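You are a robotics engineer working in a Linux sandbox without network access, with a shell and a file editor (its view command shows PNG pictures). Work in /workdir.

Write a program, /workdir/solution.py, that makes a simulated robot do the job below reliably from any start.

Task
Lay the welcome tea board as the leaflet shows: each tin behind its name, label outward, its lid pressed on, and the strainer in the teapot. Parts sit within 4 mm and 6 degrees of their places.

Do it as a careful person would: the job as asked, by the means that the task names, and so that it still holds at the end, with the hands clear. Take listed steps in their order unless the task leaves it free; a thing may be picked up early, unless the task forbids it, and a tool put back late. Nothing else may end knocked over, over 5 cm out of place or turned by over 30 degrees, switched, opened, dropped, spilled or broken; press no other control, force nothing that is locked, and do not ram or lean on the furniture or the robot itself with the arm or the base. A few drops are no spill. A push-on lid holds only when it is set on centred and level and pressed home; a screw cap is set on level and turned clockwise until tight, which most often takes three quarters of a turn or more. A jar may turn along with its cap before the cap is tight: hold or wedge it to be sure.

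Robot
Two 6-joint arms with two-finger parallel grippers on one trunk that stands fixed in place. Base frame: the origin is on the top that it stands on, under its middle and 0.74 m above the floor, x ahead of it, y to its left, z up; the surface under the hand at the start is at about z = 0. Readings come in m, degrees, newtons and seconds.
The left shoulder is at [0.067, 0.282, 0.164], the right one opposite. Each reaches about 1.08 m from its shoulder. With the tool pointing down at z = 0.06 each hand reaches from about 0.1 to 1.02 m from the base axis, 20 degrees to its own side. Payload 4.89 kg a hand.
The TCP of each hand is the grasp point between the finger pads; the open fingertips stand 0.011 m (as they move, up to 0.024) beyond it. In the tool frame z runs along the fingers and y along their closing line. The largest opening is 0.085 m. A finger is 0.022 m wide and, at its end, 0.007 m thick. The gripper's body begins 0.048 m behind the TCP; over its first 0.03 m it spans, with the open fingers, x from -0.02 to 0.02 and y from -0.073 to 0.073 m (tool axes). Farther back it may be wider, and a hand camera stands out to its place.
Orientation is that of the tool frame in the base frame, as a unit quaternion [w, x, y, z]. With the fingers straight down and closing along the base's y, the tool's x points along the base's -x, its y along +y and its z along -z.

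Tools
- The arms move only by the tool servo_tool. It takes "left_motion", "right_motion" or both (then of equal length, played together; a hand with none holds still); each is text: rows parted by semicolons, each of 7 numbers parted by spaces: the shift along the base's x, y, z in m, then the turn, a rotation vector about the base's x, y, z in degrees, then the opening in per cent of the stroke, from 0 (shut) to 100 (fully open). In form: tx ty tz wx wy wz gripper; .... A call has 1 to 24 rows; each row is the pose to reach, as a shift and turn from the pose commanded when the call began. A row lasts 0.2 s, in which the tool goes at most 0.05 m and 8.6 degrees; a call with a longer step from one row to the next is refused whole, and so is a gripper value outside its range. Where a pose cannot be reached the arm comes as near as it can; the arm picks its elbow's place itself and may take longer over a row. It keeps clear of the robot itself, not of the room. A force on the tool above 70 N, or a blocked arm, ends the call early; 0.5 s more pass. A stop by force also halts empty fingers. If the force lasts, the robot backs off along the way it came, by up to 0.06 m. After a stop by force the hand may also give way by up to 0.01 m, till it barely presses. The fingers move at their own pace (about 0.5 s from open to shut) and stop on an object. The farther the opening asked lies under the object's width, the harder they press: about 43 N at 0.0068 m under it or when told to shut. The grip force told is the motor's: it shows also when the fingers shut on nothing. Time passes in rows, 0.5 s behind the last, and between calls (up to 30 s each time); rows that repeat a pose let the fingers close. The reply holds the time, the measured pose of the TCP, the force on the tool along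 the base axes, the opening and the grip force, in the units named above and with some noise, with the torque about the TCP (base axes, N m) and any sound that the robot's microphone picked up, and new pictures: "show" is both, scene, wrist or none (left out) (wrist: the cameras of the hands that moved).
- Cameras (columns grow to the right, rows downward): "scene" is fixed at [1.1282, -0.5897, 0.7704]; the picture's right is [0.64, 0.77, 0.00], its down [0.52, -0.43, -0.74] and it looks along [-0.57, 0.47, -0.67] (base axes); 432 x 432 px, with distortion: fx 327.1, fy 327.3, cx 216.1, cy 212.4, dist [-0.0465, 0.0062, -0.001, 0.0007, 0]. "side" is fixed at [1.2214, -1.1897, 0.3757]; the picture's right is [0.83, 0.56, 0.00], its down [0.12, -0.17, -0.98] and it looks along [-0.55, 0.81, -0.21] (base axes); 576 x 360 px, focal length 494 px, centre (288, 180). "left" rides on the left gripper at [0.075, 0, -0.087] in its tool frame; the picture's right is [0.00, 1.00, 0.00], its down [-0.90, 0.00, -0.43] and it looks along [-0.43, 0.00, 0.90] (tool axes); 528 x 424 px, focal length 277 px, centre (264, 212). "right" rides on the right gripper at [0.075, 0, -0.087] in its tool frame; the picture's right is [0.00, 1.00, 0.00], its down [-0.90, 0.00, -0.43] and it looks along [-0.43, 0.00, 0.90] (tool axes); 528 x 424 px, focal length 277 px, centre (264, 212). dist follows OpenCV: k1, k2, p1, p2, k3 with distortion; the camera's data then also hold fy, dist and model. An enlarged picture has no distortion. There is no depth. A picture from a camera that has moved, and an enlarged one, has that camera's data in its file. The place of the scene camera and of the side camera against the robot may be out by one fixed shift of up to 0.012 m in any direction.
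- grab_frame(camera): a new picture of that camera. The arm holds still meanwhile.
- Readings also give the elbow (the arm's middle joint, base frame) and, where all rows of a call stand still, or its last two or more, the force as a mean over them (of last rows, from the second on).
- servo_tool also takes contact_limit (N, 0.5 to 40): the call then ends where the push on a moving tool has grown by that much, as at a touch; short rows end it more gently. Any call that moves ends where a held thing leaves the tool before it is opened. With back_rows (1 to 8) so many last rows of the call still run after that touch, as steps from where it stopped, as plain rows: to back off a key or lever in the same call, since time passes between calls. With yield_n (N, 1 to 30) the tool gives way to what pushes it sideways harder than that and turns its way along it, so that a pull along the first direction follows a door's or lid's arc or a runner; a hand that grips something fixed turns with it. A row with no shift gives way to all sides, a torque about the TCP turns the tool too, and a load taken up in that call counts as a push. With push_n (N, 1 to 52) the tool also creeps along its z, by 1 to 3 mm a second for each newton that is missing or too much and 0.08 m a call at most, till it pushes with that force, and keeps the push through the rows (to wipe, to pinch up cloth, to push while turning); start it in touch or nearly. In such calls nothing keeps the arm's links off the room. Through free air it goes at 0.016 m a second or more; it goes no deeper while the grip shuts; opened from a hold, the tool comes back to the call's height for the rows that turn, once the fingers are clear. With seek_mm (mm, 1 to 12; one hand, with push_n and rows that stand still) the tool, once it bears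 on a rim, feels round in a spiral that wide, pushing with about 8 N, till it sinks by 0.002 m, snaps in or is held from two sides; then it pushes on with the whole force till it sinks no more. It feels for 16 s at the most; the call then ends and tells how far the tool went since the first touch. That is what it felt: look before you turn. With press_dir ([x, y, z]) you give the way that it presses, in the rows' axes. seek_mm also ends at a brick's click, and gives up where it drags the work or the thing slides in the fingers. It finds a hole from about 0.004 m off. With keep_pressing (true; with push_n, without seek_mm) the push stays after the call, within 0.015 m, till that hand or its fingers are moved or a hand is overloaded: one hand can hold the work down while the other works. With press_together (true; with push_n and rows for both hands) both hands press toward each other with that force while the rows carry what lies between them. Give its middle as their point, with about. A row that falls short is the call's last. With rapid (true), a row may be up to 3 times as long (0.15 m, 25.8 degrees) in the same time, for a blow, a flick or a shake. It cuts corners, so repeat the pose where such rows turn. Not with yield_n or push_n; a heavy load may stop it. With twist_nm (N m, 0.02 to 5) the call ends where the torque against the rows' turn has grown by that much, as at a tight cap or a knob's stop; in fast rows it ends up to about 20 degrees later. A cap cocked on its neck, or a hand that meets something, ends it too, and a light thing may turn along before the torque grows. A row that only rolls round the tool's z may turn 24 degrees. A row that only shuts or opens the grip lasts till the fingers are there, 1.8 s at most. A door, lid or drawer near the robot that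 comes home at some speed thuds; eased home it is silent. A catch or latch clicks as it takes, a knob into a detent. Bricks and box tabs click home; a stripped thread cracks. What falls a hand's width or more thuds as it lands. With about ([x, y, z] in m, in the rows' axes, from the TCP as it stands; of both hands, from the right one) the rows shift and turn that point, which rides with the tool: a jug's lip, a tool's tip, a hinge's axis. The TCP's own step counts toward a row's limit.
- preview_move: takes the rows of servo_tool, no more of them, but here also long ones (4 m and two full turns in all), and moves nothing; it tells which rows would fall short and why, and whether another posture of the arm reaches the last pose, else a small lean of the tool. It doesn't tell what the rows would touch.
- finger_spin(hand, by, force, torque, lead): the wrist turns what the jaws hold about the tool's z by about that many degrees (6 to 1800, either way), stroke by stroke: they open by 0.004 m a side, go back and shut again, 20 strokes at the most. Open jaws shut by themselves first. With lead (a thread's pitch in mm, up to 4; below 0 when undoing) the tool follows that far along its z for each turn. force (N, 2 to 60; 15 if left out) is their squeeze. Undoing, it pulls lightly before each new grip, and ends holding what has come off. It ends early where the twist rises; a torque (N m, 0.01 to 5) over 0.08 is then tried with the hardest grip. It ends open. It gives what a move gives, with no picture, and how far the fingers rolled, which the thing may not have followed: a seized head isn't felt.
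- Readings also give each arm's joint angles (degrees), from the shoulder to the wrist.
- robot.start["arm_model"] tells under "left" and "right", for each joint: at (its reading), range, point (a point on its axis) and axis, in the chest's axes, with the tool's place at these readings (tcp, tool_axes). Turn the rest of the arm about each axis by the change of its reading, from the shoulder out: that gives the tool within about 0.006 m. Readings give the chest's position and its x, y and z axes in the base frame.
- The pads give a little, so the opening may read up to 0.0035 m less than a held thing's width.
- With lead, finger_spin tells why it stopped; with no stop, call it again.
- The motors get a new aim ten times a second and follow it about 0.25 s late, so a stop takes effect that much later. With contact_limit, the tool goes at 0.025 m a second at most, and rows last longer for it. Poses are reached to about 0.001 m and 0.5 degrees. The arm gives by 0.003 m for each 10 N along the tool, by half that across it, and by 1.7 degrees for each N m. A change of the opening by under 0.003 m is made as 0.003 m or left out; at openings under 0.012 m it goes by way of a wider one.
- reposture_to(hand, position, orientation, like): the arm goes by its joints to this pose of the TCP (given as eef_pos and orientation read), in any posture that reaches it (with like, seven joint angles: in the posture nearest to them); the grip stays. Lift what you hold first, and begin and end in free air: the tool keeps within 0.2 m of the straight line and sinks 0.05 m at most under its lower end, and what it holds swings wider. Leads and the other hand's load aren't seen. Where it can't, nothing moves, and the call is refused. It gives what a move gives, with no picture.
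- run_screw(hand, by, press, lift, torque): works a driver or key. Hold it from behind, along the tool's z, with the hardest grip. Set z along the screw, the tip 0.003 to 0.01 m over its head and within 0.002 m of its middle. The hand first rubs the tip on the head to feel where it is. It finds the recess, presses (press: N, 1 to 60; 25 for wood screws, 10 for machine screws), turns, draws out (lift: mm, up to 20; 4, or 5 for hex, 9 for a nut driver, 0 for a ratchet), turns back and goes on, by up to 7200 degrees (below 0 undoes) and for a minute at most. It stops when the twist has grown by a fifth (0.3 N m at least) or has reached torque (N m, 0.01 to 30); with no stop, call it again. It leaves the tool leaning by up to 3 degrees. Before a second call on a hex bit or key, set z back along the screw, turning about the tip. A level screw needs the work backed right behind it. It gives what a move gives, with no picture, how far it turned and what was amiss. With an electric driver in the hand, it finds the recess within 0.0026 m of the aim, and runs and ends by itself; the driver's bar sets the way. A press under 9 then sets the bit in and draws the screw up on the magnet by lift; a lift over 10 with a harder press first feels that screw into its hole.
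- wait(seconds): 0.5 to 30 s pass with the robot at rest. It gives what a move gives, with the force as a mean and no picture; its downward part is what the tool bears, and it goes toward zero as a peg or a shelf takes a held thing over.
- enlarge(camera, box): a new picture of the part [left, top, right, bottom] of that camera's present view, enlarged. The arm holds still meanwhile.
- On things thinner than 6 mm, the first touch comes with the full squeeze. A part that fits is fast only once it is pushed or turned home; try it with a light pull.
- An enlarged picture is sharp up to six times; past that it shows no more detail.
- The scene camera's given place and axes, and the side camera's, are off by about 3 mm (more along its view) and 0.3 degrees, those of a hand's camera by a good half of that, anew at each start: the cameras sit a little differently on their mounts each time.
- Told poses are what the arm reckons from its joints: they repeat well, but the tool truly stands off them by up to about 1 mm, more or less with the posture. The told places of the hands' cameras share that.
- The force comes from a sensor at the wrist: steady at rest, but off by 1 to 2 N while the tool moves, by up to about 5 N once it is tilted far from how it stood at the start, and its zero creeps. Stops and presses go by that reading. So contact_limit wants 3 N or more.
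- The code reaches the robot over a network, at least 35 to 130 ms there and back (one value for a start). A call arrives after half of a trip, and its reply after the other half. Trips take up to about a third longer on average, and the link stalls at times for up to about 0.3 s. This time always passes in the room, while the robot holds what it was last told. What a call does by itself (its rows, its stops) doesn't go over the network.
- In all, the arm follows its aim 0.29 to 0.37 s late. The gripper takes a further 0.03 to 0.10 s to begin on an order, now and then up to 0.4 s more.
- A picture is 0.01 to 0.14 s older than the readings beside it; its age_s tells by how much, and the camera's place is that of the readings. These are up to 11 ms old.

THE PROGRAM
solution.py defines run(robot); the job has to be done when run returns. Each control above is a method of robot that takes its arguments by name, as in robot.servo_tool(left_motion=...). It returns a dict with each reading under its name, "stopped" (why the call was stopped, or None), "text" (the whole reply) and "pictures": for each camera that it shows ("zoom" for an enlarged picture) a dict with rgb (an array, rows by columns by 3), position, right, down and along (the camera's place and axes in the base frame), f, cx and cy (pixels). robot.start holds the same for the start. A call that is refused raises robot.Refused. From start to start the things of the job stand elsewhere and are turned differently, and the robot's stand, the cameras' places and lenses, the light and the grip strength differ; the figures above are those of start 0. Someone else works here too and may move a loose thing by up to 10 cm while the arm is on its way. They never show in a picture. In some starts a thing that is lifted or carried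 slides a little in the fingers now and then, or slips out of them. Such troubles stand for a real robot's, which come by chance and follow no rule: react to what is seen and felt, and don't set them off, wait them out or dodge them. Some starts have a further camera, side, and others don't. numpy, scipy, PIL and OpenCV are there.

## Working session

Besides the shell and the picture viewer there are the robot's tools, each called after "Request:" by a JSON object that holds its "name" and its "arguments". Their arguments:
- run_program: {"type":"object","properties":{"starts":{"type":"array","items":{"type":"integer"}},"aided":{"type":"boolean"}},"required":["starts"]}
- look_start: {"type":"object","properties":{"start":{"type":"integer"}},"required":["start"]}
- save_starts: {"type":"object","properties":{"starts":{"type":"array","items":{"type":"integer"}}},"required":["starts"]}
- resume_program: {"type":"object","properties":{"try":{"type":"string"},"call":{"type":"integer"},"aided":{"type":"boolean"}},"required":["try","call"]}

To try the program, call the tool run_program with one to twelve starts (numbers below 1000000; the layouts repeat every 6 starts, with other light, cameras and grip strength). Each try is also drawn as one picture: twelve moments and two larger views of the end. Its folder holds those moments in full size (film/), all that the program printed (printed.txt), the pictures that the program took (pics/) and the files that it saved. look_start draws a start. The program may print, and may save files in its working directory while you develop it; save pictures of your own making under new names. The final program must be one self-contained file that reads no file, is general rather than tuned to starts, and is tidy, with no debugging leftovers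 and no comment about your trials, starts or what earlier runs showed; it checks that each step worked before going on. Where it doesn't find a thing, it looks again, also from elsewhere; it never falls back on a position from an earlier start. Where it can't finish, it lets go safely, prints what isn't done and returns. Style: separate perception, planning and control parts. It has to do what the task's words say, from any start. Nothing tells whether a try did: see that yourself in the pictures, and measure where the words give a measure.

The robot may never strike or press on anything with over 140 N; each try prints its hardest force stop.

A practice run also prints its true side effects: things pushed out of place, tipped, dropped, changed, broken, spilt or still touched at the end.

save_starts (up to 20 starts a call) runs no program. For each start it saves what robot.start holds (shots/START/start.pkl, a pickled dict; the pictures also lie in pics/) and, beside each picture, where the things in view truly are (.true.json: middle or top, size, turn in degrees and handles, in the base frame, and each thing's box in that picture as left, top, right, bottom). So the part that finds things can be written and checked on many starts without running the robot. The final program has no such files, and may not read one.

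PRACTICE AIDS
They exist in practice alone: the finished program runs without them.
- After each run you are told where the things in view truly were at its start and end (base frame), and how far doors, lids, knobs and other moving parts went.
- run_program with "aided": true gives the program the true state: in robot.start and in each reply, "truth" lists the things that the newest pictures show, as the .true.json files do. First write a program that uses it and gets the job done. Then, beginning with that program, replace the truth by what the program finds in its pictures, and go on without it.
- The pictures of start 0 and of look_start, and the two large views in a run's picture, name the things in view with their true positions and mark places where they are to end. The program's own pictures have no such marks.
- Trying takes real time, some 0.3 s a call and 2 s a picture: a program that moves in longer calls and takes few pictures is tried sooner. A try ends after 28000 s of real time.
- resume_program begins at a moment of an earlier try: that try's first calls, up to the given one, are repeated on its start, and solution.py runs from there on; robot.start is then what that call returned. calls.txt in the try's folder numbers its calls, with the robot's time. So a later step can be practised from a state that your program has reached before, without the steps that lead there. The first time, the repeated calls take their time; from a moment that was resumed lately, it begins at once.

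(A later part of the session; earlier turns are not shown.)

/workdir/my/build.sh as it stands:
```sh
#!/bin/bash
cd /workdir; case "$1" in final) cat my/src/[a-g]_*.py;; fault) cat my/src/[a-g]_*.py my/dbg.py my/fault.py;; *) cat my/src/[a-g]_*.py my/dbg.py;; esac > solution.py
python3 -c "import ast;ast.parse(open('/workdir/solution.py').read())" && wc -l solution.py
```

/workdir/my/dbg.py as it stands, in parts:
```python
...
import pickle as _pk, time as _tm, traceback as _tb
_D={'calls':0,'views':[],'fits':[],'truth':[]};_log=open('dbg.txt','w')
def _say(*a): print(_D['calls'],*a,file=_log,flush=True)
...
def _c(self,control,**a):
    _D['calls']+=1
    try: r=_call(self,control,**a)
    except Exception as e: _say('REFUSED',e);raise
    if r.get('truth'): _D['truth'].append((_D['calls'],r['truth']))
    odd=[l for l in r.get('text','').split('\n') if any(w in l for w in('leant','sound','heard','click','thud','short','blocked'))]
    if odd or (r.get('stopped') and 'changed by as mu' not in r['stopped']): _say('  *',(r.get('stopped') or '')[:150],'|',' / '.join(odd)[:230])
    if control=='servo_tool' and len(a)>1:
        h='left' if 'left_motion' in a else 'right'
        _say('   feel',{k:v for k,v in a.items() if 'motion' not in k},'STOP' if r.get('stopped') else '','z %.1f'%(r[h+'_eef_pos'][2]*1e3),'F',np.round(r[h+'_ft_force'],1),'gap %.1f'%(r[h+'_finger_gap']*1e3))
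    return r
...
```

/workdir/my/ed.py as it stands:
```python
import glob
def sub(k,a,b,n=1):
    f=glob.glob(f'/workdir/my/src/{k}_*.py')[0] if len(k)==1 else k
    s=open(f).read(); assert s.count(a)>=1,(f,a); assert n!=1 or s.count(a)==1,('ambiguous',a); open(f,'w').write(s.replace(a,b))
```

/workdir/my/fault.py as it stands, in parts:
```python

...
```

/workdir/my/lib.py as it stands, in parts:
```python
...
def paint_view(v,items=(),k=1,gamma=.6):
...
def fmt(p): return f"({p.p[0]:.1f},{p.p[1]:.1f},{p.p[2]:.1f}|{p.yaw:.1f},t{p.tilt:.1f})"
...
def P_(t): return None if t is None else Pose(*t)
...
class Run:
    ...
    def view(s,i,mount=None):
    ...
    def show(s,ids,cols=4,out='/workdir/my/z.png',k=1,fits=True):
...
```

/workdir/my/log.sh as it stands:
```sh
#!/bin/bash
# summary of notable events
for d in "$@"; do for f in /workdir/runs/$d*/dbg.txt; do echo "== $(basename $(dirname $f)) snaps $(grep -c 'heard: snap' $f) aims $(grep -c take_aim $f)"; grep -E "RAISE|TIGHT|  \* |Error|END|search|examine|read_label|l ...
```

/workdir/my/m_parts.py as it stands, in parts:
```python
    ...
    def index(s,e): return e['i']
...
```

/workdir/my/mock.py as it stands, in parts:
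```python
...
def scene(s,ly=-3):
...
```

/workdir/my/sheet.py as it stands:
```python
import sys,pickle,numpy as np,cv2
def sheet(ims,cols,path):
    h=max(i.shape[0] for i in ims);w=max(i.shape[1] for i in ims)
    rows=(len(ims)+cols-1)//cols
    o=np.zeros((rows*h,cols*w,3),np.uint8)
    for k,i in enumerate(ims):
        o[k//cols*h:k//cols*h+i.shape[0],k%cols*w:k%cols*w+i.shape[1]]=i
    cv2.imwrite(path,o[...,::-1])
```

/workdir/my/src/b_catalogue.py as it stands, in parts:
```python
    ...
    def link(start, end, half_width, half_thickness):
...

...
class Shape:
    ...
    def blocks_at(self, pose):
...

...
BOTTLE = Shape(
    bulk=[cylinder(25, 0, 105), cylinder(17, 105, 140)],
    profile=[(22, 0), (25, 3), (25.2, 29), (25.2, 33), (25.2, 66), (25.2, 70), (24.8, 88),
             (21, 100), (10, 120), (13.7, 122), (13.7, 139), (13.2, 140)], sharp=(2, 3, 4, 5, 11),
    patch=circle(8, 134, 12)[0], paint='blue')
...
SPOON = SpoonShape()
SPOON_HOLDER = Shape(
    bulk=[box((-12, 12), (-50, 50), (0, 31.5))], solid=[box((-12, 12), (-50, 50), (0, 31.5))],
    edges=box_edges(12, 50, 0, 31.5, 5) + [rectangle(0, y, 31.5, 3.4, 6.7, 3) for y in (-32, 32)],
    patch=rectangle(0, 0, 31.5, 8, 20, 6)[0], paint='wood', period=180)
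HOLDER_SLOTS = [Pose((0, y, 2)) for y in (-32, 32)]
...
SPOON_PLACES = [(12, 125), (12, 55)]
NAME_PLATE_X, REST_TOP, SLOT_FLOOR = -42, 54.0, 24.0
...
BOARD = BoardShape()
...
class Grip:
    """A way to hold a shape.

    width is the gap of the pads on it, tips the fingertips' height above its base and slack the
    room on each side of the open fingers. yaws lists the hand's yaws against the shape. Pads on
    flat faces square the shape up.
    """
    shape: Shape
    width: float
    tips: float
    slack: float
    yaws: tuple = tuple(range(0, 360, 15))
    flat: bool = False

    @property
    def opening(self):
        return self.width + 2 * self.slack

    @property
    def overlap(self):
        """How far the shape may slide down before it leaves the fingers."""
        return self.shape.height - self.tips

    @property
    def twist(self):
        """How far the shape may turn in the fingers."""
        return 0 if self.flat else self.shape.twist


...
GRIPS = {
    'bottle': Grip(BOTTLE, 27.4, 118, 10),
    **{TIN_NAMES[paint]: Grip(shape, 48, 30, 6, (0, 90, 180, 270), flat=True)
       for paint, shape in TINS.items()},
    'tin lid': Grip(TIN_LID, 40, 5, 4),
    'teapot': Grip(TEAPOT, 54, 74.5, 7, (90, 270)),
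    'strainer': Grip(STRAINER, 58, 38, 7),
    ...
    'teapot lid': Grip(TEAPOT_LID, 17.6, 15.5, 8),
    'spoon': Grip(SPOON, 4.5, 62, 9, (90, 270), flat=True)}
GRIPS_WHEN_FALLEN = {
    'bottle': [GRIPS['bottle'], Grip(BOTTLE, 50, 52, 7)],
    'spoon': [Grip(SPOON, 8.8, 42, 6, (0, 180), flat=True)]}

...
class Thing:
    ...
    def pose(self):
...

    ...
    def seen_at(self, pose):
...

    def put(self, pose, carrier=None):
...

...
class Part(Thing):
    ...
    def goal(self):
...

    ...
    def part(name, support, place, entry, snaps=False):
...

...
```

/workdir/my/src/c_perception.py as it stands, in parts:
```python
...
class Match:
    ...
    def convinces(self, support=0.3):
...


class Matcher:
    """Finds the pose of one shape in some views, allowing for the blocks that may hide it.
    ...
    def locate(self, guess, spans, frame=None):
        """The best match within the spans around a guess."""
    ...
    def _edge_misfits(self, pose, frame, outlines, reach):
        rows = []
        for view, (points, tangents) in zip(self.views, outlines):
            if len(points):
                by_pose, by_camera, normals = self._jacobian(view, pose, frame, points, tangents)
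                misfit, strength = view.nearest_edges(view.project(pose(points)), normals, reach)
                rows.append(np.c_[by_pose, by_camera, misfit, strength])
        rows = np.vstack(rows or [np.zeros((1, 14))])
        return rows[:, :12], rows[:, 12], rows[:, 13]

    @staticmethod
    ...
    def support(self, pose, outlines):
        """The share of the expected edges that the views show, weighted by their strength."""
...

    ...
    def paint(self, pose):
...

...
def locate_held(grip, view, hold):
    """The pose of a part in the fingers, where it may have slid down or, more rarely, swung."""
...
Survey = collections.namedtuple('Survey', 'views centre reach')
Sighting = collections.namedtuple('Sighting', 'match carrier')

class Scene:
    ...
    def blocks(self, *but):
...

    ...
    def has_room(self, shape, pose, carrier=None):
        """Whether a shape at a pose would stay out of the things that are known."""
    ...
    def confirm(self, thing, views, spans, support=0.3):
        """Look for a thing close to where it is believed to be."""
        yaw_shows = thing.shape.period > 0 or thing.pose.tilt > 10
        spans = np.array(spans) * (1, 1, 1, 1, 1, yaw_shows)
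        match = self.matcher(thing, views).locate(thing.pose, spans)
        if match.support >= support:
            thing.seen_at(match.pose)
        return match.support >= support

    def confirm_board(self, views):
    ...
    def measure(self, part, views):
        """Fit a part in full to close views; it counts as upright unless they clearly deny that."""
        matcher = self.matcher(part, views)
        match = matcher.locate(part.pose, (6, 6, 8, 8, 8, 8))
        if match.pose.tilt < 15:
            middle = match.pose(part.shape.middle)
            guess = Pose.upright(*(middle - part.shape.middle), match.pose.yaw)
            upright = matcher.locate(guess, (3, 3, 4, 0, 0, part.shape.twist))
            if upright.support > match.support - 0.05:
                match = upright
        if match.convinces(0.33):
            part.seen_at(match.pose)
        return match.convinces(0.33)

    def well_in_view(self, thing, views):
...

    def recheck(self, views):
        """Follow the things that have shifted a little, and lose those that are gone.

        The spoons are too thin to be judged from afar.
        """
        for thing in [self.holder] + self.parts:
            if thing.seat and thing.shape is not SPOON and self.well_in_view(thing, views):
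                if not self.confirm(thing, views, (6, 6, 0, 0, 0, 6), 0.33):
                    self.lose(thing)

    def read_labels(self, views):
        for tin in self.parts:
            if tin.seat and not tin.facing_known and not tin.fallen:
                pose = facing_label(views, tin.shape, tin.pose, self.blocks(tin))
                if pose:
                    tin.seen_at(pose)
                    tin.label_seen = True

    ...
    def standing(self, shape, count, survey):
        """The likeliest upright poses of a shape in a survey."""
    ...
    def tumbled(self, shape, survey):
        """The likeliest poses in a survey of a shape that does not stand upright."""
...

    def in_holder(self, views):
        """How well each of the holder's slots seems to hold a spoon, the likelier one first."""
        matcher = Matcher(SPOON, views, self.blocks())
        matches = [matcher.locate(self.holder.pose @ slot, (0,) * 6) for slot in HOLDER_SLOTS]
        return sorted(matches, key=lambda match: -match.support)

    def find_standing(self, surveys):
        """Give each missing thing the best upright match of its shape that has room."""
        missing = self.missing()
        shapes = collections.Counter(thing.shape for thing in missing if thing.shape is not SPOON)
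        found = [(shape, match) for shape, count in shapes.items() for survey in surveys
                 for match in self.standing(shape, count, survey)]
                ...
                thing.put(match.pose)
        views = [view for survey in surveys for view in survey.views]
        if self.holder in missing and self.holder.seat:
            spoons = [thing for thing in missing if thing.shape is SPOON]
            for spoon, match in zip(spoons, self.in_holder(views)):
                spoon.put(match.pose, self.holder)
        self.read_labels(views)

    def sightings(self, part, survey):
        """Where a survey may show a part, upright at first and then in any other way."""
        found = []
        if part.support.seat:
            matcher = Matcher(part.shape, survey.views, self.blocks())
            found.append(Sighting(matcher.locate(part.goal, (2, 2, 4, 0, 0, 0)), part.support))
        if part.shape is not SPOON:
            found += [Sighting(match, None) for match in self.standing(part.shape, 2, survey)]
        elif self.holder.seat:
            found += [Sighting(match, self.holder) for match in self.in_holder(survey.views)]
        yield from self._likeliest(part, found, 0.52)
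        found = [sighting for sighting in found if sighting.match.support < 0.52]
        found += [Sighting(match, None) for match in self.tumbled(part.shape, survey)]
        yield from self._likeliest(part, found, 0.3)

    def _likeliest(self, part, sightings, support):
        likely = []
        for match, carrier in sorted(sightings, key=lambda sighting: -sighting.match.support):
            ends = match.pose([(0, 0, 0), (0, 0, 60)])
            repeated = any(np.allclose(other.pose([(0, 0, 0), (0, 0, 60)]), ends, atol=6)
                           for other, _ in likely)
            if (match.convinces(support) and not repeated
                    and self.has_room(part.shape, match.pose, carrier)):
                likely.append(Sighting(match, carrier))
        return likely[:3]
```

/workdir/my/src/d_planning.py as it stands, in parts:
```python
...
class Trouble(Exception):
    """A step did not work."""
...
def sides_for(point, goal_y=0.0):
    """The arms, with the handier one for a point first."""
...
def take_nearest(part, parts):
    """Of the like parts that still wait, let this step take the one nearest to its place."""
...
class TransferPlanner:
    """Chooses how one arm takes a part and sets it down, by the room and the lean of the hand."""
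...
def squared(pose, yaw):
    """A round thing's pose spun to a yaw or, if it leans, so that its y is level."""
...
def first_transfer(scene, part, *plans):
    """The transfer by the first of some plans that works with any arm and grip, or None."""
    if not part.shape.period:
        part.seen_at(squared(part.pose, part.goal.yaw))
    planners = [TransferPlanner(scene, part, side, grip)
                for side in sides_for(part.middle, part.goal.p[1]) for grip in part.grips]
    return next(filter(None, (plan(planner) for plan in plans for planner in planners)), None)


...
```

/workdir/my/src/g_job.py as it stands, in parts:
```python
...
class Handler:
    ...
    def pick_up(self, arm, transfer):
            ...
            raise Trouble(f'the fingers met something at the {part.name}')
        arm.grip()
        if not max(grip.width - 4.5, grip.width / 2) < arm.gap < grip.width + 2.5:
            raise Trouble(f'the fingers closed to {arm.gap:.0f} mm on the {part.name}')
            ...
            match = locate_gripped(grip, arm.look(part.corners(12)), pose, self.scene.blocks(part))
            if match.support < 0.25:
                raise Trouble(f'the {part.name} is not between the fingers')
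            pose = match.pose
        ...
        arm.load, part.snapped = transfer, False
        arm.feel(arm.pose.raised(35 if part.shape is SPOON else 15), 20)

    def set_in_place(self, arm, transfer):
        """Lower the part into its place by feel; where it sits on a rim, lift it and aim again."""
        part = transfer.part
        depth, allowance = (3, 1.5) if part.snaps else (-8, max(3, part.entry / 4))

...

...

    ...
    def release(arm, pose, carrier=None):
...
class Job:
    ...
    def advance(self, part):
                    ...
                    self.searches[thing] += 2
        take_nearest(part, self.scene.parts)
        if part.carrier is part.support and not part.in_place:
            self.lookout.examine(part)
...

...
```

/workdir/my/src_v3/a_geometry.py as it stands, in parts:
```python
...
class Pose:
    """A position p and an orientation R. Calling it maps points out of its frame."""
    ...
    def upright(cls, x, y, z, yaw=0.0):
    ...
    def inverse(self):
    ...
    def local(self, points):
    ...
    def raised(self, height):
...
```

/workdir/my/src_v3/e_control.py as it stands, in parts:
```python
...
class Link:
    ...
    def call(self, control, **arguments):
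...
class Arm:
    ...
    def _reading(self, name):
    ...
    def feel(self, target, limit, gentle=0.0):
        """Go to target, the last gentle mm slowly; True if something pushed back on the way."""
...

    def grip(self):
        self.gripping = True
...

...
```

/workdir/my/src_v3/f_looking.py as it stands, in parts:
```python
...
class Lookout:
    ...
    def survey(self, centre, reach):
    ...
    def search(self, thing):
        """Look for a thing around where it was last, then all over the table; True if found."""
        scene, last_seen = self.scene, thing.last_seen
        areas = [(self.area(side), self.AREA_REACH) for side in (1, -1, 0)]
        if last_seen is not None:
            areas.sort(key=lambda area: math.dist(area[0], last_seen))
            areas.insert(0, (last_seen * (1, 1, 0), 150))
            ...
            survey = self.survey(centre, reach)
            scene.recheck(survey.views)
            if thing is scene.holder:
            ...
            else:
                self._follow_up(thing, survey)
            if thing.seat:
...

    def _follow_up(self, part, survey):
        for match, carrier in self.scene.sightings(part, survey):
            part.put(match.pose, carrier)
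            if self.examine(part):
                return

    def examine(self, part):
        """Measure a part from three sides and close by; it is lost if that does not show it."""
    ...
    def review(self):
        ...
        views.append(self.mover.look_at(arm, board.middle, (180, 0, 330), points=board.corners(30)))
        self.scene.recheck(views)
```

View /workdir/my/z.png

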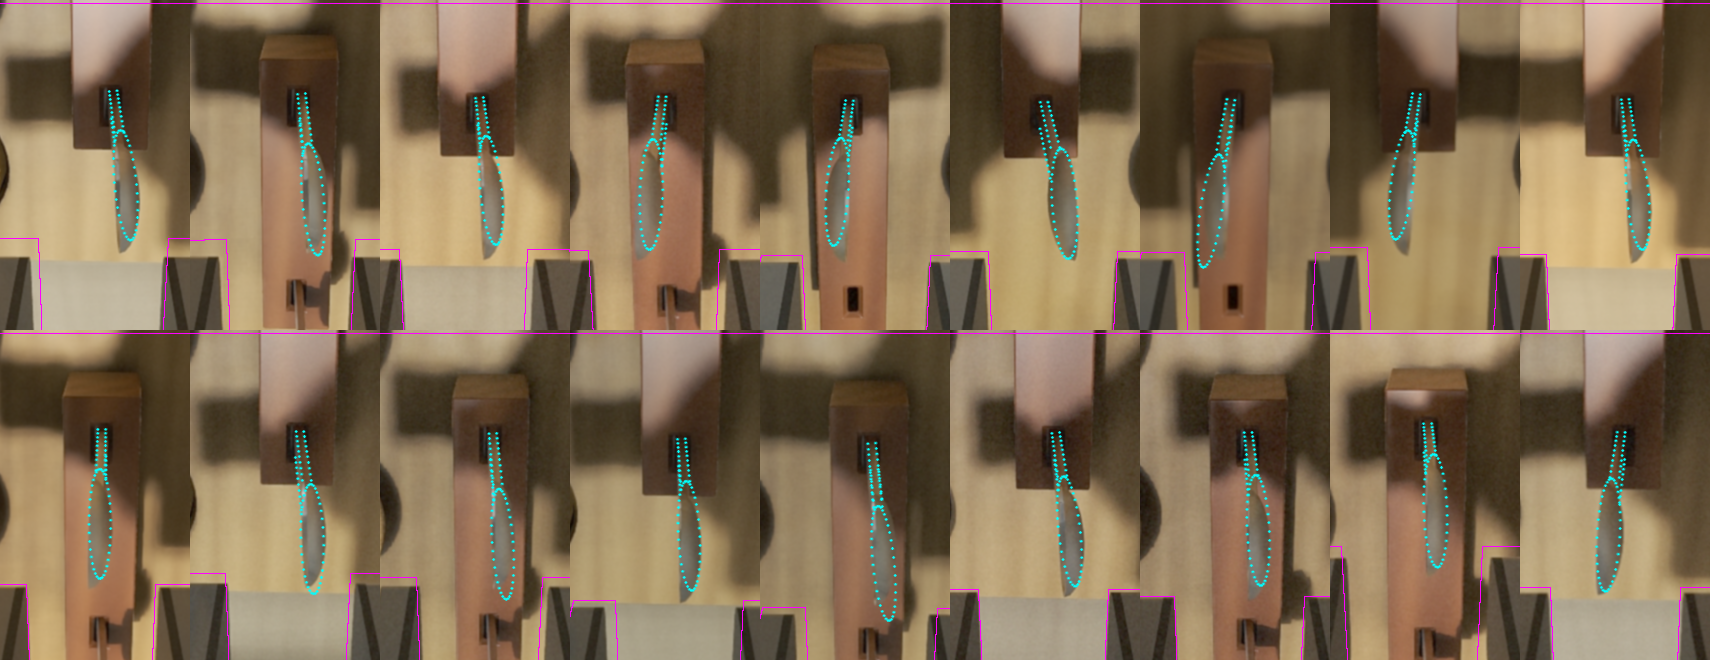

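```bash
cd /workdir/my; f=../runs/021_start36/dbg.txt; awk '$1==421 || $1==553 || $1==557 || $1==565' $f | grep -v SPOON | cut -c1-120; grep -A40 review ../runs/018*/dbg.txt | grep fit | awk '{printf "%s %s; ",$3,$(NF-1)}'; python3 - <<'E'
from lib import *
r=Run('021_start36');print([i for i in r.ids if 415<i<425 or 548<i<567])
r.show([419,421,555,557,560,562],3,k=1)
E
```

```text
421   fit BOTTLE (407.5,-149.1,10.2|-4.6,t0.0) d -0.5 -1.6 -0.0 -0.0 0.0 0.0 s0.66 p1.00
421   fit BOTTLE (399.7,-228.5,10.5|-4.6,t0.0) d -0.7 -1.4 -0.0 0.0 0.0 -0.0 s0.64 p1.00
421   fit TIN_LID (415.8,-54.1,71.0|26.7,t0.0) d 0.0 -1.8 0.0 0.0 0.0 0.0 s0.58 p1.00
421   fit TIN_LID (422.0,14.6,70.4|-4.2,t0.0) d 0.2 -1.9 -0.0 0.0 0.0 0.0 s0.65 p1.00
421   fit TIN_LID (428.1,84.1,70.9|-4.3,t0.0) d 0.2 -1.6 -0.0 0.0 0.0 0.0 s0.67 p1.00
421   fit CUP (572.3,-62.4,9.2|-4.6,t0.0) d -0.0 -1.5 0.0 -0.0 -0.0 -0.0 s0.79 p1.00
421   fit CUP (578.3,4.0,9.1|-4.6,t0.0) d 0.1 -2.2 0.0 -0.0 0.0 -0.0 s0.58 p1.00
421   fit JAR_LID (584.4,71.1,49.4|-19.6,t0.0) d 0.2 -2.3 -0.0 0.0 -0.0 0.0 s0.54 p0.85
421   fit TEAPOT_LID (543.7,-197.1,94.1|-4.7,t0.0) d -1.0 -2.0 -0.0 0.0 0.0 0.0 s0.29 p0.93
421 lose teapot lid
421 tumbled  
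421 examine spoon
553   fit TIN_LID (415.9,-54.3,71.0|26.3,t0.0) d 0.1 1.2 -0.0 0.0 0.0 -0.0 s0.54 p1.00
553   fit STRAINER (544.0,-196.8,49.4|-5.1,t0.0) d -0.2 0.6 0.0 -0.0 0.0 -0.0 s0.30 p1.00
553 lose strainer
553   fit CUP (572.4,-62.7,9.2|-4.9,t0.0) d 0.2 2.1 0.0 0.0 -0.0 -0.0 s0.66 p1.00
553 tumbled  
553   fit TEAPOT_LID (555.7,-185.4,48.4|28.8,t90.6) d -0.5 -2.8 0.3 -0.2 0.5 -1.2 s0.55 p0.00
553   fit TEAPOT_LID (562.2,-198.5,30.5|10.9,t89.7) d -2.3 -0.4 -0.4 0.1 -0.3 -4.1 s0.54 p0.00
553 survey  
557   fit BOTTLE (407.6,-149.1,10.2|-4.9,t0.0) d 0.7 1.4 -0.0 -0.0 0.0 0.0 s0.65 p1.00
557   fit BOTTLE (399.5,-228.3,10.5|-4.9,t0.0) d 0.6 1.5 -0.0 0.0 0.0 -0.0 s0.63 p1.00
557   fit TIN_LID (416.1,-54.2,71.0|26.3,t0.0) d 0.2 0.2 0.0 0.0 0.0 0.0 s0.59 p1.00
557   fit TIN_LID (422.2,14.6,70.4|-4.6,t0.0) d -0.1 1.4 -0.0 0.0 0.0 0.0 s0.63 p1.00
557   fit TIN_LID (428.4,84.2,70.9|-4.6,t0.0) d -1.0 0.2 -0.0 0.0 0.0 -0.0 s0.65 p1.00
557   fit TEAPOT (544.2,-196.8,10.5|-4.3,t0.0) d 0.5 0.3 -0.0 -0.0 0.0 0.9 s0.32 p0.85
557 lose teapot
557   fit CUP (572.4,-62.5,9.2|-4.9,t0.0) d -0.0 0.2 0.0 -0.0 0.0 -0.0 s0.81 p1.00
557   fit CUP (578.6,3.8,9.1|-4.9,t0.0) d 0.1 2.2 0.0 -0.0 0.0 -0.0 s0.61 p1.00
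557   fit JAR_LID (584.9,71.0,49.4|-19.9,t0.0) d -0.5 0.1 -0.0 0.0 -0.0 0.0 s0.54 p0.82
557 tumbled  
557 examine teapot lid
565   fit BOARD (493.4,-81.2,-0.0|-4.9,t0.0) d -0.1 0.5 -0.0 0.0 0.0 0.1 s0.38 p0.87
565   fit TEAPOT_LID (567.4,-210.0,38.4|-28.1,t114.6) d -0.5 -1.0 8.5 -6.4 -5.8 -5.8 s0.12 p0.76
565 lose teapot lid
565 survey  
BOARD s0.68; BOARD s0.67; BOTTLE s0.66; BOTTLE s0.65; TIN_LID s0.59; TIN_LID s0.63; TIN_LID s0.61; CUP s0.75; CUP s0.71; JAR_LID s0.55; TEAPOT_LID s0.46; SPOON s0.30; SPOON s0.28; LEAFLET s0.76; LEAFLET s0.47; LEAFLET s0.76; LEAFLET s0.80; LEAFLET s0.52; LEAFLET s0.41; LEAFLET s0.46; [416, 419, 421, 424, 549, 551, 553, 555, 557, 559, 561, 564, 565]Traceback (most recent call last):
  File "<stdin>", line 3, in <module>
  File "/workdir/my/lib.py", line 30, in show
    im=paint_view(s.view(i),[(shape_named(f['shape']),P_(f['pose']),[Block(P_(b[0]),b[1],b[2]) for b in f['blocks']]) for f in s.D['fits'] if i in f['views'] and fits],k)
                  ~~~~~~^^^
  File "/workdir/my/lib.py", line 25, in view
    v=s.V[i];w=View(s.pic(i),P_(v['tool']),v['gap'],mount or P_(v['mount']));w.id=i;return w
      ~~~^^^
KeyError: 560
```

```bash
cd /workdir/my; cat > st.py <<'E'
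import sys,glob,pickle,collections,numpy as np
S=collections.defaultdict(list)
for p in sys.argv[1:]:
  for d in glob.glob(f'/workdir/runs/{p}*'):
    D=pickle.load(open(d+'/dbg.pkl','rb'))
    for f in D['fits']:
        sp=tuple(np.round(f['spans'],1))
        kind={12:'approach',4:'support'}.get(sp[0]) if len(f['views'])==1 else None
        if len(f['views'])==1 and sp[:3]==(5,5,4): kind='inspect'
        if len(f['views'])==1 and sp[:3]==(5,5,0): kind='follow'
        if sp[:3]==(5,1.5,0): kind='gripped'
        if sp[:3]==(0,1.5,2): kind='held'
        if sp==(6,6,0,0,0,6) or sp==(6,6,0,0,0,0): kind='recheck'
        if kind and f['support']>.2: S[kind,f['shape'].split('_')[0] if f['shape'][4:] in('red','green','blue') else f['shape']].append((f['support'],f['paint']))
last=None
for (k,s),v in sorted(S.items()):
    v=np.sort(np.array(v),0)
    if k!=last: print('\n'+k,end=': ')
    last=k;print(f'{s} s{v[0,0]:.2f}/{np.median(v[:,0]):.2f} p{v[0,1]:.2f};',end=' ')
E
python3 st.py 017 018
```

```text
approach: BOTTLE s0.36/0.60 p0.00; CUP s0.61/0.67 p1.00; JAR s0.64/0.68 p0.80; JAR_LID s0.58/0.63 p0.75; SPOON_HOLDER s0.61/0.65 p0.55; STRAINER s0.64/0.68 p1.00; TEAPOT s0.48/0.54 p0.33; TEAPOT_LID s0.60/0.64 p0.80; TIN s0.58/0.69 p0.40; TIN_LID s0.50/0.64 p1.00; 
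follow: BOARD s0.47/0.63 p0.71; BOTTLE s0.54/0.61 p0.83; CUP s0.53/0.60 p0.93; JAR s0.40/0.54 p0.75; JAR_LID s0.52/0.58 p0.45; STRAINER s0.60/0.63 p1.00; TEAPOT s0.47/0.51 p0.44; TEAPOT_LID s0.51/0.56 p0.58; TIN s0.47/0.63 p0.31; TIN_LID s0.49/0.59 p1.00; 
gripped: BOTTLE s0.59/0.59 p1.00; CUP s0.57/0.59 p1.00; JAR s0.55/0.55 p1.00; JAR_LID s0.59/0.59 p0.75; STRAINER s0.69/0.69 p1.00; TEAPOT s0.50/0.50 p0.59; TEAPOT_LID s0.55/0.55 p0.85; TIN s0.59/0.61 p0.12; TIN_LID s0.57/0.58 p1.00; 
held: BOTTLE s0.27/0.57 p1.00; CUP s0.49/0.54 p0.94; JAR s0.48/0.56 p0.81; JAR_LID s0.51/0.56 p0.67; STRAINER s0.50/0.64 p1.00; TEAPOT s0.46/0.53 p0.56; TEAPOT_LID s0.51/0.56 p0.62; TIN s0.28/0.58 p0.19; TIN_LID s0.42/0.60 p1.00; 
inspect: BOTTLE s0.61/0.66 p0.83; CUP s0.64/0.68 p1.00; JAR s0.58/0.68 p0.80; JAR_LID s0.44/0.53 p0.80; SPOON s0.34/0.43 p1.00; STRAINER s0.62/0.66 p1.00; TEAPOT s0.55/0.60 p0.17; TEAPOT_LID s0.41/0.56 p0.70; TIN s0.61/0.72 p0.55; TIN_LID s0.60/0.69 p1.00; 
recheck: BOTTLE s0.58/0.65 p1.00; CUP s0.67/0.71 p1.00; JAR s0.66/0.70 p0.90; JAR_LID s0.55/0.67 p0.82; SPOON_HOLDER s0.63/0.63 p1.00; STRAINER s0.72/0.74 p1.00; TEAPOT s0.52/0.56 p0.73; TEAPOT_LID s0.46/0.48 p0.82; TIN s0.69/0.69 p0.90; TIN_LID s0.58/0.59 p1.00; 
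support: JAR s0.58/0.60 p0.40; STRAINER s0.48/0.58 p1.00; TEAPOT s0.53/0.57 p0.44; TIN s0.45/0.65 p0.42; 
```

```bash
cd /workdir/my; cat > e2.py <<'E'
from ed import sub
sub('c',"""        \"\"\"Look for a thing close to where it is believed to be.\"\"\"
        yaw_shows = thing.shape.period > 0 or thing.pose.tilt > 10
        spans = np.array(spans) * (1, 1, 1, 1, 1, yaw_shows)
        match = self.matcher(thing, views).locate(thing.pose, spans)
        if match.support >= support:
            thing.seen_at(match.pose)
        return match.support >= support
""","""        \"\"\"Look for a thing close to where it is believed to be; faint edges need its paint.\"\"\"
        if thing.shape is SPOON and not thing.fallen:
            return self.stands_in_slot(thing, views)
        yaw_shows = thing.shape.period > 0 or thing.pose.tilt > 10
        spans = np.array(spans) * (1, 1, 1, 1, 1, yaw_shows)
        match = self.matcher(thing, views).locate(thing.pose, spans)
        confirmed = match.convinces(support) or match.support >= support + 0.1
        if confirmed:
            thing.seen_at(match.pose)
        return confirmed

    def stands_in_slot(self, spoon, views):
        \"\"\"A spoon stands only in a slot, and there it can do no more than lean a little.\"\"\"
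        mouth = spoon.pose @ Pose((0, 0, 20))
        match = self.matcher(spoon, views).locate(spoon.pose, (1, 1, 0, 4, 5, 6), mouth)
        return spoon.carrier is not None and match.support > 0.2
""")
sub('c',"""        matcher = self.matcher(part, views)
        match = matcher.locate(part.pose, (6, 6, 8, 8, 8, 8))
""","""        if part.shape is SPOON and not part.fallen:
            return self.stands_in_slot(part, views)
        matcher = self.matcher(part, views)
        match = matcher.locate(part.pose, (6, 6, 8, 8, 8, 8))
""")
s=open('src/c_perception.py').read()
a=s.index('    def recheck(self, views):');b=s.index('    def read_labels')
s=s[:a]+'''    def doubtful(self, views):
        """Follow the things that have shifted a little, and give those that may be gone.

        The spoons are too thin to be judged from afar, and a lid speaks for what it covers.
        """
        sizeable = [thing for thing in [self.holder] + self.parts if thing.shape is not SPOON]
        covered = [thing.carrier for thing in sizeable]
        return [thing for thing in sizeable
                if thing.seat and thing not in covered and self.well_in_view(thing, views)
                and not self.confirm(thing, views, (6, 6, 0, 0, 0, 6), 0.33)]

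'''+s[b:]
a=s.index('    def in_holder(self, views):');b=s.index('    def find_standing')
s=s[:a]+s[b:]
a=s.index("        views = [view for survey in surveys for view in survey.views]");b=s.index('    def _likeliest')
s=s[:a]+'''        if self.holder in missing and self.holder.seat:
            spoons = [thing for thing in missing if thing.shape is SPOON]
            for spoon, slot in zip(spoons, HOLDER_SLOTS):
                spoon.put(self.holder.pose @ slot, self.holder)
        self.read_labels([view for survey in surveys for view in survey.views])

    def free_slots(self, spoon):
        """The slots in which a missing spoon may stand."""
        slots = [Sighting(spoon.goal, self.board)]
        if self.holder.seat:
            slots += [Sighting(self.holder.pose @ slot, self.holder) for slot in HOLDER_SLOTS]
        return [slot for slot in slots if self.has_room(SPOON, *slot)]

    def sightings(self, part, survey):
        """Where a survey may show a part, upright at first and then in any other way."""
        found = []
        if part.shape is not SPOON:
            found += [(match, None) for match in self.standing(part.shape, 2, survey)]
            if part.support.seat:
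                matcher = Matcher(part.shape, survey.views, self.blocks())
                found.append((matcher.locate(part.goal, (2, 2, 4, 0, 0, 0)), part.support))
        yield from self._likeliest(part, found, 0.52)
        found = [(match, carrier) for match, carrier in found if match.support < 0.52]
        found += [(match, None) for match in self.tumbled(part.shape, survey)]
        yield from self._likeliest(part, found, 0.3)

    def _likeliest(self, part, found, support):
        likely, axis = [], [(0, 0, 0), (0, 0, 60)]
        for match, carrier in sorted(found, key=lambda pair: -pair[0].support):
            repeated = any(np.allclose(pose(axis), match.pose(axis), atol=6) for pose, _ in likely)
            if (match.convinces(support) and not repeated
                    and self.has_room(part.shape, match.pose, carrier)):
                likely.append(Sighting(match.pose, carrier))
        return likely[:3]
'''
s=s.replace("namedtuple('Sighting', 'match carrier')","namedtuple('Sighting', 'pose carrier')")
open('src/c_perception.py','w').write(s)
sub('f',"""        scene, last_seen = self.scene, thing.last_seen
""","""        scene, last_seen = self.scene, thing.last_seen
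        if thing.shape is SPOON and self._follow_up(thing, scene.free_slots(thing)):
            return True
""")
sub('f',"            scene.recheck(survey.views)","            self.recheck(survey.views)")
sub('f',"self._follow_up(thing, survey)","self._follow_up(thing, scene.sightings(thing, survey))")
sub('f',"""    def _follow_up(self, part, survey):
        for match, carrier in self.scene.sightings(part, survey):
            part.put(match.pose, carrier)
            if self.examine(part):
                return
""","""    def _follow_up(self, part, sightings):
        for sighting in sightings:
            part.put(*sighting)
            if self.examine(part):
                return True
        return False

    def recheck(self, views):
        for thing in self.scene.doubtful(views):
            self.examine(thing)
""")
sub('f',"        self.scene.recheck(views)","        self.recheck(views)")
sub('d',"""    if not part.shape.period:
        part.seen_at(squared(part.pose, part.goal.yaw))
    planners = [TransferPlanner(scene, part, side, grip)
                for side in sides_for(part.middle, part.goal.p[1]) for grip in part.grips]
""","""    goal = part.goal if part.support.seat else part.pose
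    if not part.shape.period:
        part.seen_at(squared(part.pose, goal.yaw))
    planners = [TransferPlanner(scene, part, side, grip)
                for side in sides_for(part.middle, goal.p[1]) for grip in part.grips]
""")
sub('g',"""        take_nearest(part, self.scene.parts)
        if part.carrier""","""        if part.support.seat is None:
            return
        take_nearest(part, self.scene.parts)
        if part.carrier""")
sub('g',"(3, 1.5) if part.snaps else (-8, max(3, part.entry / 4))","(3, 1.5) if part.snaps else (-12, part.entry / 2)")
sub('g',"""        arm.grip()
""","""        unladen = arm.weigh()
        arm.grip()
""")
sub('g',"""        arm.feel(arm.pose.raised(35 if part.shape is SPOON else 15), 20)
""","""        arm.feel(arm.pose.raised(35 if part.shape is SPOON else 15), 20)
        if arm.weigh() - unladen > grip.weight + 1.5:
            arm.feel(grasp, 10)
            self.release(arm, pose)
            raise Trouble(f'something else comes up with the {part.name}')
""")
sub('e',"""    def grip(self):""","""    def weigh(self):
        \"\"\"The downward force on the hand at rest.\"\"\"
        self.link.call('wait', seconds=0.5)
        return -self._reading('ft_force')[2]

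    def grip(self):""")
sub('b',"""    flat faces square the shape up.
""","""    flat faces square the shape up. weight is the most that the shape weighs, in N.
""")
sub('b',"    flat: bool = False\n","    flat: bool = False\n    weight: float = 0.8\n")
sub('b',"Grip(BOTTLE, 27.4, 118, 10)","Grip(BOTTLE, 27.4, 118, 10, weight=3)")
sub('b',"Grip(BOTTLE, 50, 52, 7)","Grip(BOTTLE, 50, 52, 7, weight=3)")
sub('b',"7, (90, 270)),","7, (90, 270), weight=3.5),")
sub('b',"9, (90, 270), flat=True)","9, (90, 270), flat=True, weight=0.2)")
sub('b',"6, (0, 180), flat=True)","6, (0, 180), flat=True, weight=0.2)")
sub('dbg.py',"    _D['calls']+=1\n","    _D['calls']+=1\n    if _D['calls']>_CAP: raise SystemExit('dev cap')\n")
sub('dbg.py',"_log=open('dbg.txt','w')","_log=open('dbg.txt','w');_CAP=750")
sub('dbg.py',"    return r\nLink.call","    if control=='wait': _say('   wait',np.round(r['left_ft_force'][2],2),np.round(r['right_ft_force'][2],2),[k for k in r if 'mean' in k])\n    return r\nLink.call")
E
python3 e2.py; cat > t11.py <<'E'
from lib import *
import re
from tr import tpose
r=Run('021_start36');B=P_([f for f in r.D['fits'] if f['shape']=='BOARD' and f['call']<=393][-1]['pose'])
m=Matcher(SPOON,[r.view(i) for i in (388,390,392)],BOARD.blocks_at(B))
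for pl in SPOON_PLACES:
    g=B@Pose((*pl,SLOT_FLOOR));print('examine slot',m.locate(g,(1,1,0,4,5,6),g@Pose((0,0,20))).support)
for d in sorted(glob.glob('/workdir/runs/01[78]*'))+['/workdir/runs/021_start36']:
    r=Run(d);out=[]
    for f in r.D['fits']:
        if f['shape']=='SPOON' and tuple(f['spans'])==(0,2.5,0,3,0,0):
            v=r.view(f['views'][0]);g=P_(f['guess']);x=locate_held(GRIPS['spoon'],v,v.tool.inverse()@g)
            T=[t for c,t in r.D['truth'] if c==v.id];tz=''
            if T:
                t=min([t for t in T[0] if 'spoon' in t['name']],key=lambda t:math.dist(np.array(t['centre'])*1e3,g((0,0,56))));tz='%.0f'%(t['centre'][2]*1e3-56-g.p[2])
            out.append(f'{x.pose.p[2]-g.p[2]:.0f}({tz}) s{x.support:.2f}')
    print(os.path.basename(d)[-2:],*out,end=' | ')
E
python3 t11.py
```

```text
examine slot 0.2864194808570945
examine slot 0.05602047419804476
24 -4(-0) s0.39 -7(-7) s0.49 -4(0) s0.29 | 25 0(0) s0.54 0(1) s0.40 | 26 -1(0) s0.47 0(0) s0.49 | 27 -1(0) s0.39 -1(-0) s0.46 | 28 -1(0) s0.52 -3(1) s0.39 | 29 -6(-0) s0.60 -3(0) s0.34 | 30 -9(-0) s0.64 3(-3) s0.25 | 31 -1(0) s0.55 -1(0) s0.35 | 32 0(0) s0.43 -1(1) s0.54 | 33 -4(-0) s0.38 -1(-0) s0.54 | 34 0(0) s0.46 0(0) s0.42 | 35 -6(0) s0.64 -1(0) s0.33 | 25 -6(1) s0.53 -1(-5) s0.42 | 36 -6() s0.54 -1() s0.46 -7() s0.51 8() s0.54 -4() s0.48 5() s0.48 -3() s0.52 | 
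```

```bash
cd /workdir/my; python3 - <<'E'
from ed import sub
sub('c',"match.support > 0.2\n","match.support > 0.17\n")
sub('g',"""        if match.support < 0.25:
            raise Trouble(f'the {part.name} is not to be seen in the hand')""","""        if match.support < (0.15 if part.shape is SPOON else 0.25):
            raise Trouble(f'the {part.name} is not to be seen in the hand')""")
E
cat > t11.py <<'E'
from lib import *
for d in sorted(glob.glob('/workdir/runs/01[78]*'))+['/workdir/runs/021_start36']:
    r=Run(d);out=[];F=r.D['fits']
    for i,f in enumerate(F):
        if f['shape']=='SPOON' and tuple(f['spans'])==(0,2.5,0,3,0,0):
            v=r.view(f['views'][0]);g=P_(f['guess']);x=locate_held(GRIPS['spoon'],v,v.tool.inverse()@g)
            out.append('%.1f/%.1f'%(v.tool.local(P_(F[i+1]['pose']).p)[1],v.tool.local(x.pose.p)[1]))
    print(os.path.basename(d)[-2:],*out,end=' | ')
E
python3 t11.py; ./build.sh
```

```text
24 2.9/3.2 2.0/1.9 0.8/3.3 | 25 2.4/2.2 1.8/1.8 | 26 -2.5/-2.6 -2.3/-2.3 | 27 -3.6/-3.8 -3.2/-3.1 | 28 2.1/2.1 2.4/2.2 | 29 2.3/2.4 2.6/2.5 | 30 0.1/0.3 -0.2/-1.4 | 31 1.8/1.8 2.0/1.8 | 32 -2.5/-2.6 -2.9/-2.9 | 33 -3.3/-3.2 -2.7/-2.7 | 34 1.8/1.7 0.9/1.1 | 35 0.2/0.2 -0.2/-0.7 | 25 2.6/2.8 1.9/1.9 | 36 1.9/1.9 1.8/1.8 2.0/1.9 1.3/1.5 1.3/1.7 2.5/2.2 2.7/2.7 | 2259 solution.py
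```

Request:
{"name": "run_program", "arguments": {"starts": [37,38]}}

```text
start 37: the program ran to its end; ended at 750 s after 452 calls; force stops 0; side effects: none; picture: runs/022_start37/film.png
truly, at the start (base frame, m): bamboo tea board middle [0.424, -0.077, 0.027], turned 91.0 degrees; small water bottle middle [0.369, -0.512, 0.076], turned 82.0 degrees; small water bottle middle [0.391, -0.358, 0.076], turned 82.0 degrees; sencha tea tin middle [0.395, 0.389, 0.041], turned 83.0 degrees; breakfast tea tin middle [0.376, 0.234, 0.041], turned 83.0 degrees; jasmine tea tin middle [0.385, 0.312, 0.041], turned 83.0 degrees; teapot middle [0.515, -0.457, 0.047], turned 82.0 degrees; tea strainer middle [0.412, -0.44, 0.032], turned 82.0 degrees; teapot lid middle [0.594, -0.54, 0.022], turned 82.0 degrees; tea cup middle [0.457, 0.223, 0.032], turned 83.0 degrees; tea cup middle [0.467, 0.304, 0.032], turned 83.0 degrees; sugar jar middle [0.476, 0.382, 0.029], turned 83.0 degrees; sugar jar lid middle [0.55, 0.33, 0.022], turned 83.0 degrees; sugar spoon middle [0.602, -0.464, 0.064], turned 82.0 degrees; sugar spoon middle [0.611, -0.4, 0.064], turned 82.0 degrees; tin lid middle [0.606, 0.211, 0.013], turned 173.0 degrees
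truly, at the end (base frame, m): bamboo tea board middle [0.424, -0.077, 0.027], turned 91.0 degrees; small water bottle middle [0.347, -0.233, 0.08], turned 70.0 degrees; small water bottle middle [0.344, -0.152, 0.08], turned 82.0 degrees; sencha tea tin middle [0.343, -0.058, 0.045], turned 91.0 degrees; breakfast tea tin middle [0.344, 0.012, 0.045], turned 91.0 degrees; jasmine tea tin middle [0.342, 0.082, 0.045], turned 91.0 degrees; teapot middle [0.487, -0.188, 0.051], turned 91.0 degrees; tea strainer middle [0.486, -0.186, 0.076], turned 81.0 degrees; teapot lid middle [0.487, -0.187, 0.11], turned 82.0 degrees; tea cup middle [0.502, -0.051, 0.036], turned 83.0 degrees; tea cup middle [0.5, 0.015, 0.036], turned 83.0 degrees; sugar jar middle [0.5, 0.083, 0.033], turned 83.0 degrees; sugar jar lid middle [0.5, 0.083, 0.065], turned 99.0 degrees; sugar spoon middle [0.437, -0.023, 0.08], turned 91.0 degrees; sugar spoon middle [0.432, 0.048, 0.08], turned 91.0 degrees; tin lid middle [0.343, -0.058, 0.077], turned 173.0 degrees
the tea board is laid

start 38: the program ran to its end; ended at 1384 s after 678 calls; force stops 0; side effects: none; picture: runs/022_start38/film.png
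truly, at the start (base frame, m): bamboo tea board middle [0.466, -0.071, 0.027], turned 94.0 degrees; small water bottle middle [0.404, -0.53, 0.076], turned 93.0 degrees; small water bottle middle [0.396, -0.374, 0.076], turned 93.0 degrees; sencha tea tin middle [0.409, 0.379, 0.041], turned 85.0 degrees; breakfast tea tin middle [0.396, 0.223, 0.041], turned 85.0 degrees; jasmine tea tin middle [0.402, 0.301, 0.041], turned 85.0 degrees; teapot middle [0.537, -0.447, 0.047], turned 93.0 degrees; tea strainer middle [0.432, -0.45, 0.032], turned 93.0 degrees; teapot lid middle [0.631, -0.514, 0.022], turned 93.0 degrees; tea cup middle [0.478, 0.216, 0.032], turned 85.0 degrees; tea cup middle [0.484, 0.296, 0.032], turned 85.0 degrees; sugar jar middle [0.491, 0.375, 0.029], turned 85.0 degrees; sugar jar lid middle [0.566, 0.326, 0.022], turned 85.0 degrees; sugar spoon middle [0.623, -0.437, 0.064], turned 93.0 degrees; sugar spoon middle [0.62, -0.373, 0.064], turned 93.0 degrees; tin lid middle [0.626, 0.208, 0.013], turned 175.0 degrees
truly, at the end (base frame, m): bamboo tea board middle [0.466, -0.071, 0.027], turned 94.0 degrees; small water bottle middle [0.399, -0.231, 0.08], turned 93.0 degrees; small water bottle middle [0.391, -0.152, 0.08], turned 93.0 degrees; sencha tea tin middle [0.385, -0.057, 0.045], turned 94.0 degrees; breakfast tea tin middle [0.38, 0.012, 0.045], turned 94.0 degrees; jasmine tea tin middle [0.374, 0.082, 0.045], turned 95.0 degrees; teapot middle [0.534, -0.179, 0.051], turned 95.0 degrees; tea strainer middle [0.534, -0.177, 0.076], turned 93.0 degrees; teapot lid middle [0.533, -0.177, 0.11], turned 93.0 degrees; tea cup middle [0.541, -0.04, 0.036], turned 85.0 degrees; tea cup middle [0.536, 0.026, 0.036], turned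 85.0 degrees; sugar jar middle [0.532, 0.094, 0.033], turned 89.0 degrees; sugar jar lid middle [0.533, 0.094, 0.065], turned 85.0 degrees; sugar spoon middle [0.623, -0.437, 0.064], turned 93.0 degrees; sugar spoon middle [0.62, -0.373, 0.064], turned 93.0 degrees; tin lid middle [0.385, -0.057, 0.077], turned 178.0 degrees
not done: laying the spoon, laying the spoon
```

```bash
cd /workdir/my; ./log.sh 022 | head -40; grep -h " wait" ../runs/022_start37/dbg.txt | awk '{printf "%s/%s ",$3,$4}'; echo; grep -B8 -m1 "RAISE.*spoon" ../runs/022_start38/dbg.txt | cut -c1-140
```

```text
== 022_start37 snaps 3 aims 18
164 release tin lid short 2.3
191 release tin lid short 3.4
218 release tin lid short 2.5
431 release spoon short 7.2
452 END cpu 39
== 022_start38 snaps 3 aims 15
34 search spoon holder
48 search spoon
48 examine spoon
56 lose spoon
60 examine spoon
66 lose spoon
71 examine spoon
77 lose spoon
77 examine spoon
84 lose spoon
84 examine spoon
90 lose spoon
90 TIGHT right (680.9,-254.7,284.8|0.0,t152.2) 2
94 examine spoon
101 lose spoon
101 examine spoon
107 lose spoon
107 examine spoon
113 lose spoon
113 search spoon
113 examine spoon
120 lose spoon
124 examine spoon
130 lose spoon
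135 examine spoon
142 lose spoon
142 examine spoon
148 lose spoon
148 examine spoon
154 lose spoon
154 TIGHT right (680.1,-252.4,287.0|-0.1,t152.1) 2
158 examine spoon
165 lose spoon
-0.3/0.3 -0.3/-2.6 -0.2/0.5 0.1/0.2 0.0/-0.4 -1.2/-0.2 0.1/-0.5 -1.3/-0.6 1.0/-0.6 -0.8/-0.5 -0.1/-0.6 -1.1/-0.5 -0.1/-0.3 0.1/-0.3 0.3/-0.5 -0.5/-0.4 -0.3/0.1 0.2/-2.4 0.0/0.4 0.3/-0.1 0.2/0.2 -0.8/0.2 0.4/0.3 -1.5/0.3 0.2/-0.1 -1.2/-0.2 -0.3/0.0 -0.7/-0.2 -0.4/-0.3 -0.4/-1.6 -0.6/-0.1 -0.5/-0.6 -0.3/-0.3 -0.5/-1.2 
```

```bash
cd /workdir/my; grep -h -m2 " wait" ../runs/022_start37/dbg.txt; tail -1 ../runs/022_start38/dbg.txt; grep -hE "HOLDER" ../runs/022_start38/dbg.txt | head; grep -rh -i "mean" ../runs/0{02,03,04,05,07,08,09}*/printed.txt | head -3 | cut -c1-300; python3 - <<'E'
from lib import *
r=Run('022_start38')
for f in r.D['fits']:
    if f['shape']=='SPOON_HOLDER': print(f['call'],fmt(P_(f['pose'])),'%.2f %.2f'%(f['support'],f['paint']))
ids=[i for i in r.ids if 30<i<=34];print(ids)
g=Pose.upright(621.5,-405,6,3);vs=[r.view(i) for i in ids];m=Matcher(SPOON_HOLDER,vs);x=m.locate(g,(5,5,0,0,0,4));print(fmt(x.pose),x.support,x.paint)
sheet([paint_view(v,[(SPOON_HOLDER,x.pose)],1.5) for v in vs],2,'z.png')
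E
```

```text
40    wait -0.3 0.3 ['left_mean force', 'right_mean force']
44    wait -0.3 -2.6 ['left_mean force', 'right_mean force']
678 END cpu 655
48   fit SPOON_HOLDER (470.0,27.2,22.0|4.4,t0.0) d 2.4 0.2 -0.0 0.0 0.0 0.8 s0.40 p0.00
212   fit SPOON_HOLDER (470.5,21.7,22.0|4.8,t0.0) d 2.9 -5.7 -0.0 0.0 -0.0 0.7 s0.58 p0.00
34 (574.3,69.9,22.0|4.4,t0.0) 0.17 0.78
34 (275.9,117.9,-0.0|4.7,t0.0) 0.12 0.53
34 (265.7,115.7,0.0|-4.9,t0.0) 0.11 0.79
34 (626.6,-414.4,6.0|3.1,t0.0) 0.35 0.97
34 (596.6,-395.6,6.0|2.3,t0.0) 0.14 0.12
34 (655.9,-377.0,6.0|7.7,t0.0) 0.13 0.40
39 (573.6,76.9,22.0|4.3,t0.0) 0.16 0.78
39 (275.7,118.7,0.0|4.7,t0.0) 0.11 0.57
39 (289.5,126.0,0.0|4.6,t0.0) 0.11 0.45
44 (626.7,-414.4,6.0|3.2,t0.0) 0.34 0.97
44 (625.3,-389.9,6.0|3.2,t0.0) 0.34 0.93
44 (650.0,-400.0,6.0|3.1,t0.0) 0.22 0.47
48 (470.0,27.2,22.0|4.4,t0.0) 0.40 0.00
48 (277.8,-12.0,-0.0|4.7,t0.0) 0.10 0.40
48 (279.3,-34.3,-0.0|5.2,t0.0) 0.13 0.19
203 (570.8,76.0,22.0|0.9,t0.0) 0.17 0.88
203 (290.0,117.9,-0.0|4.6,t0.0) 0.11 0.45
203 (275.6,117.8,-0.0|4.8,t0.0) 0.12 0.57
208 (626.1,-407.3,6.0|3.1,t0.0) 0.35 1.00
208 (596.8,-398.5,6.0|2.0,t0.0) 0.11 0.15
208 (625.1,-389.8,6.0|3.1,t0.0) 0.30 0.96
212 (470.5,21.7,22.0|4.8,t0.0) 0.58 0.00
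212 (268.2,-8.2,-0.0|4.2,t0.0) 0.18 0.78
212 (269.0,-34.2,-0.0|2.5,t0.0) 0.17 0.89
[32, 34]
(625.9,-403.0,6.0|3.3,t0.0) 0.5307228927045828 0.9
```

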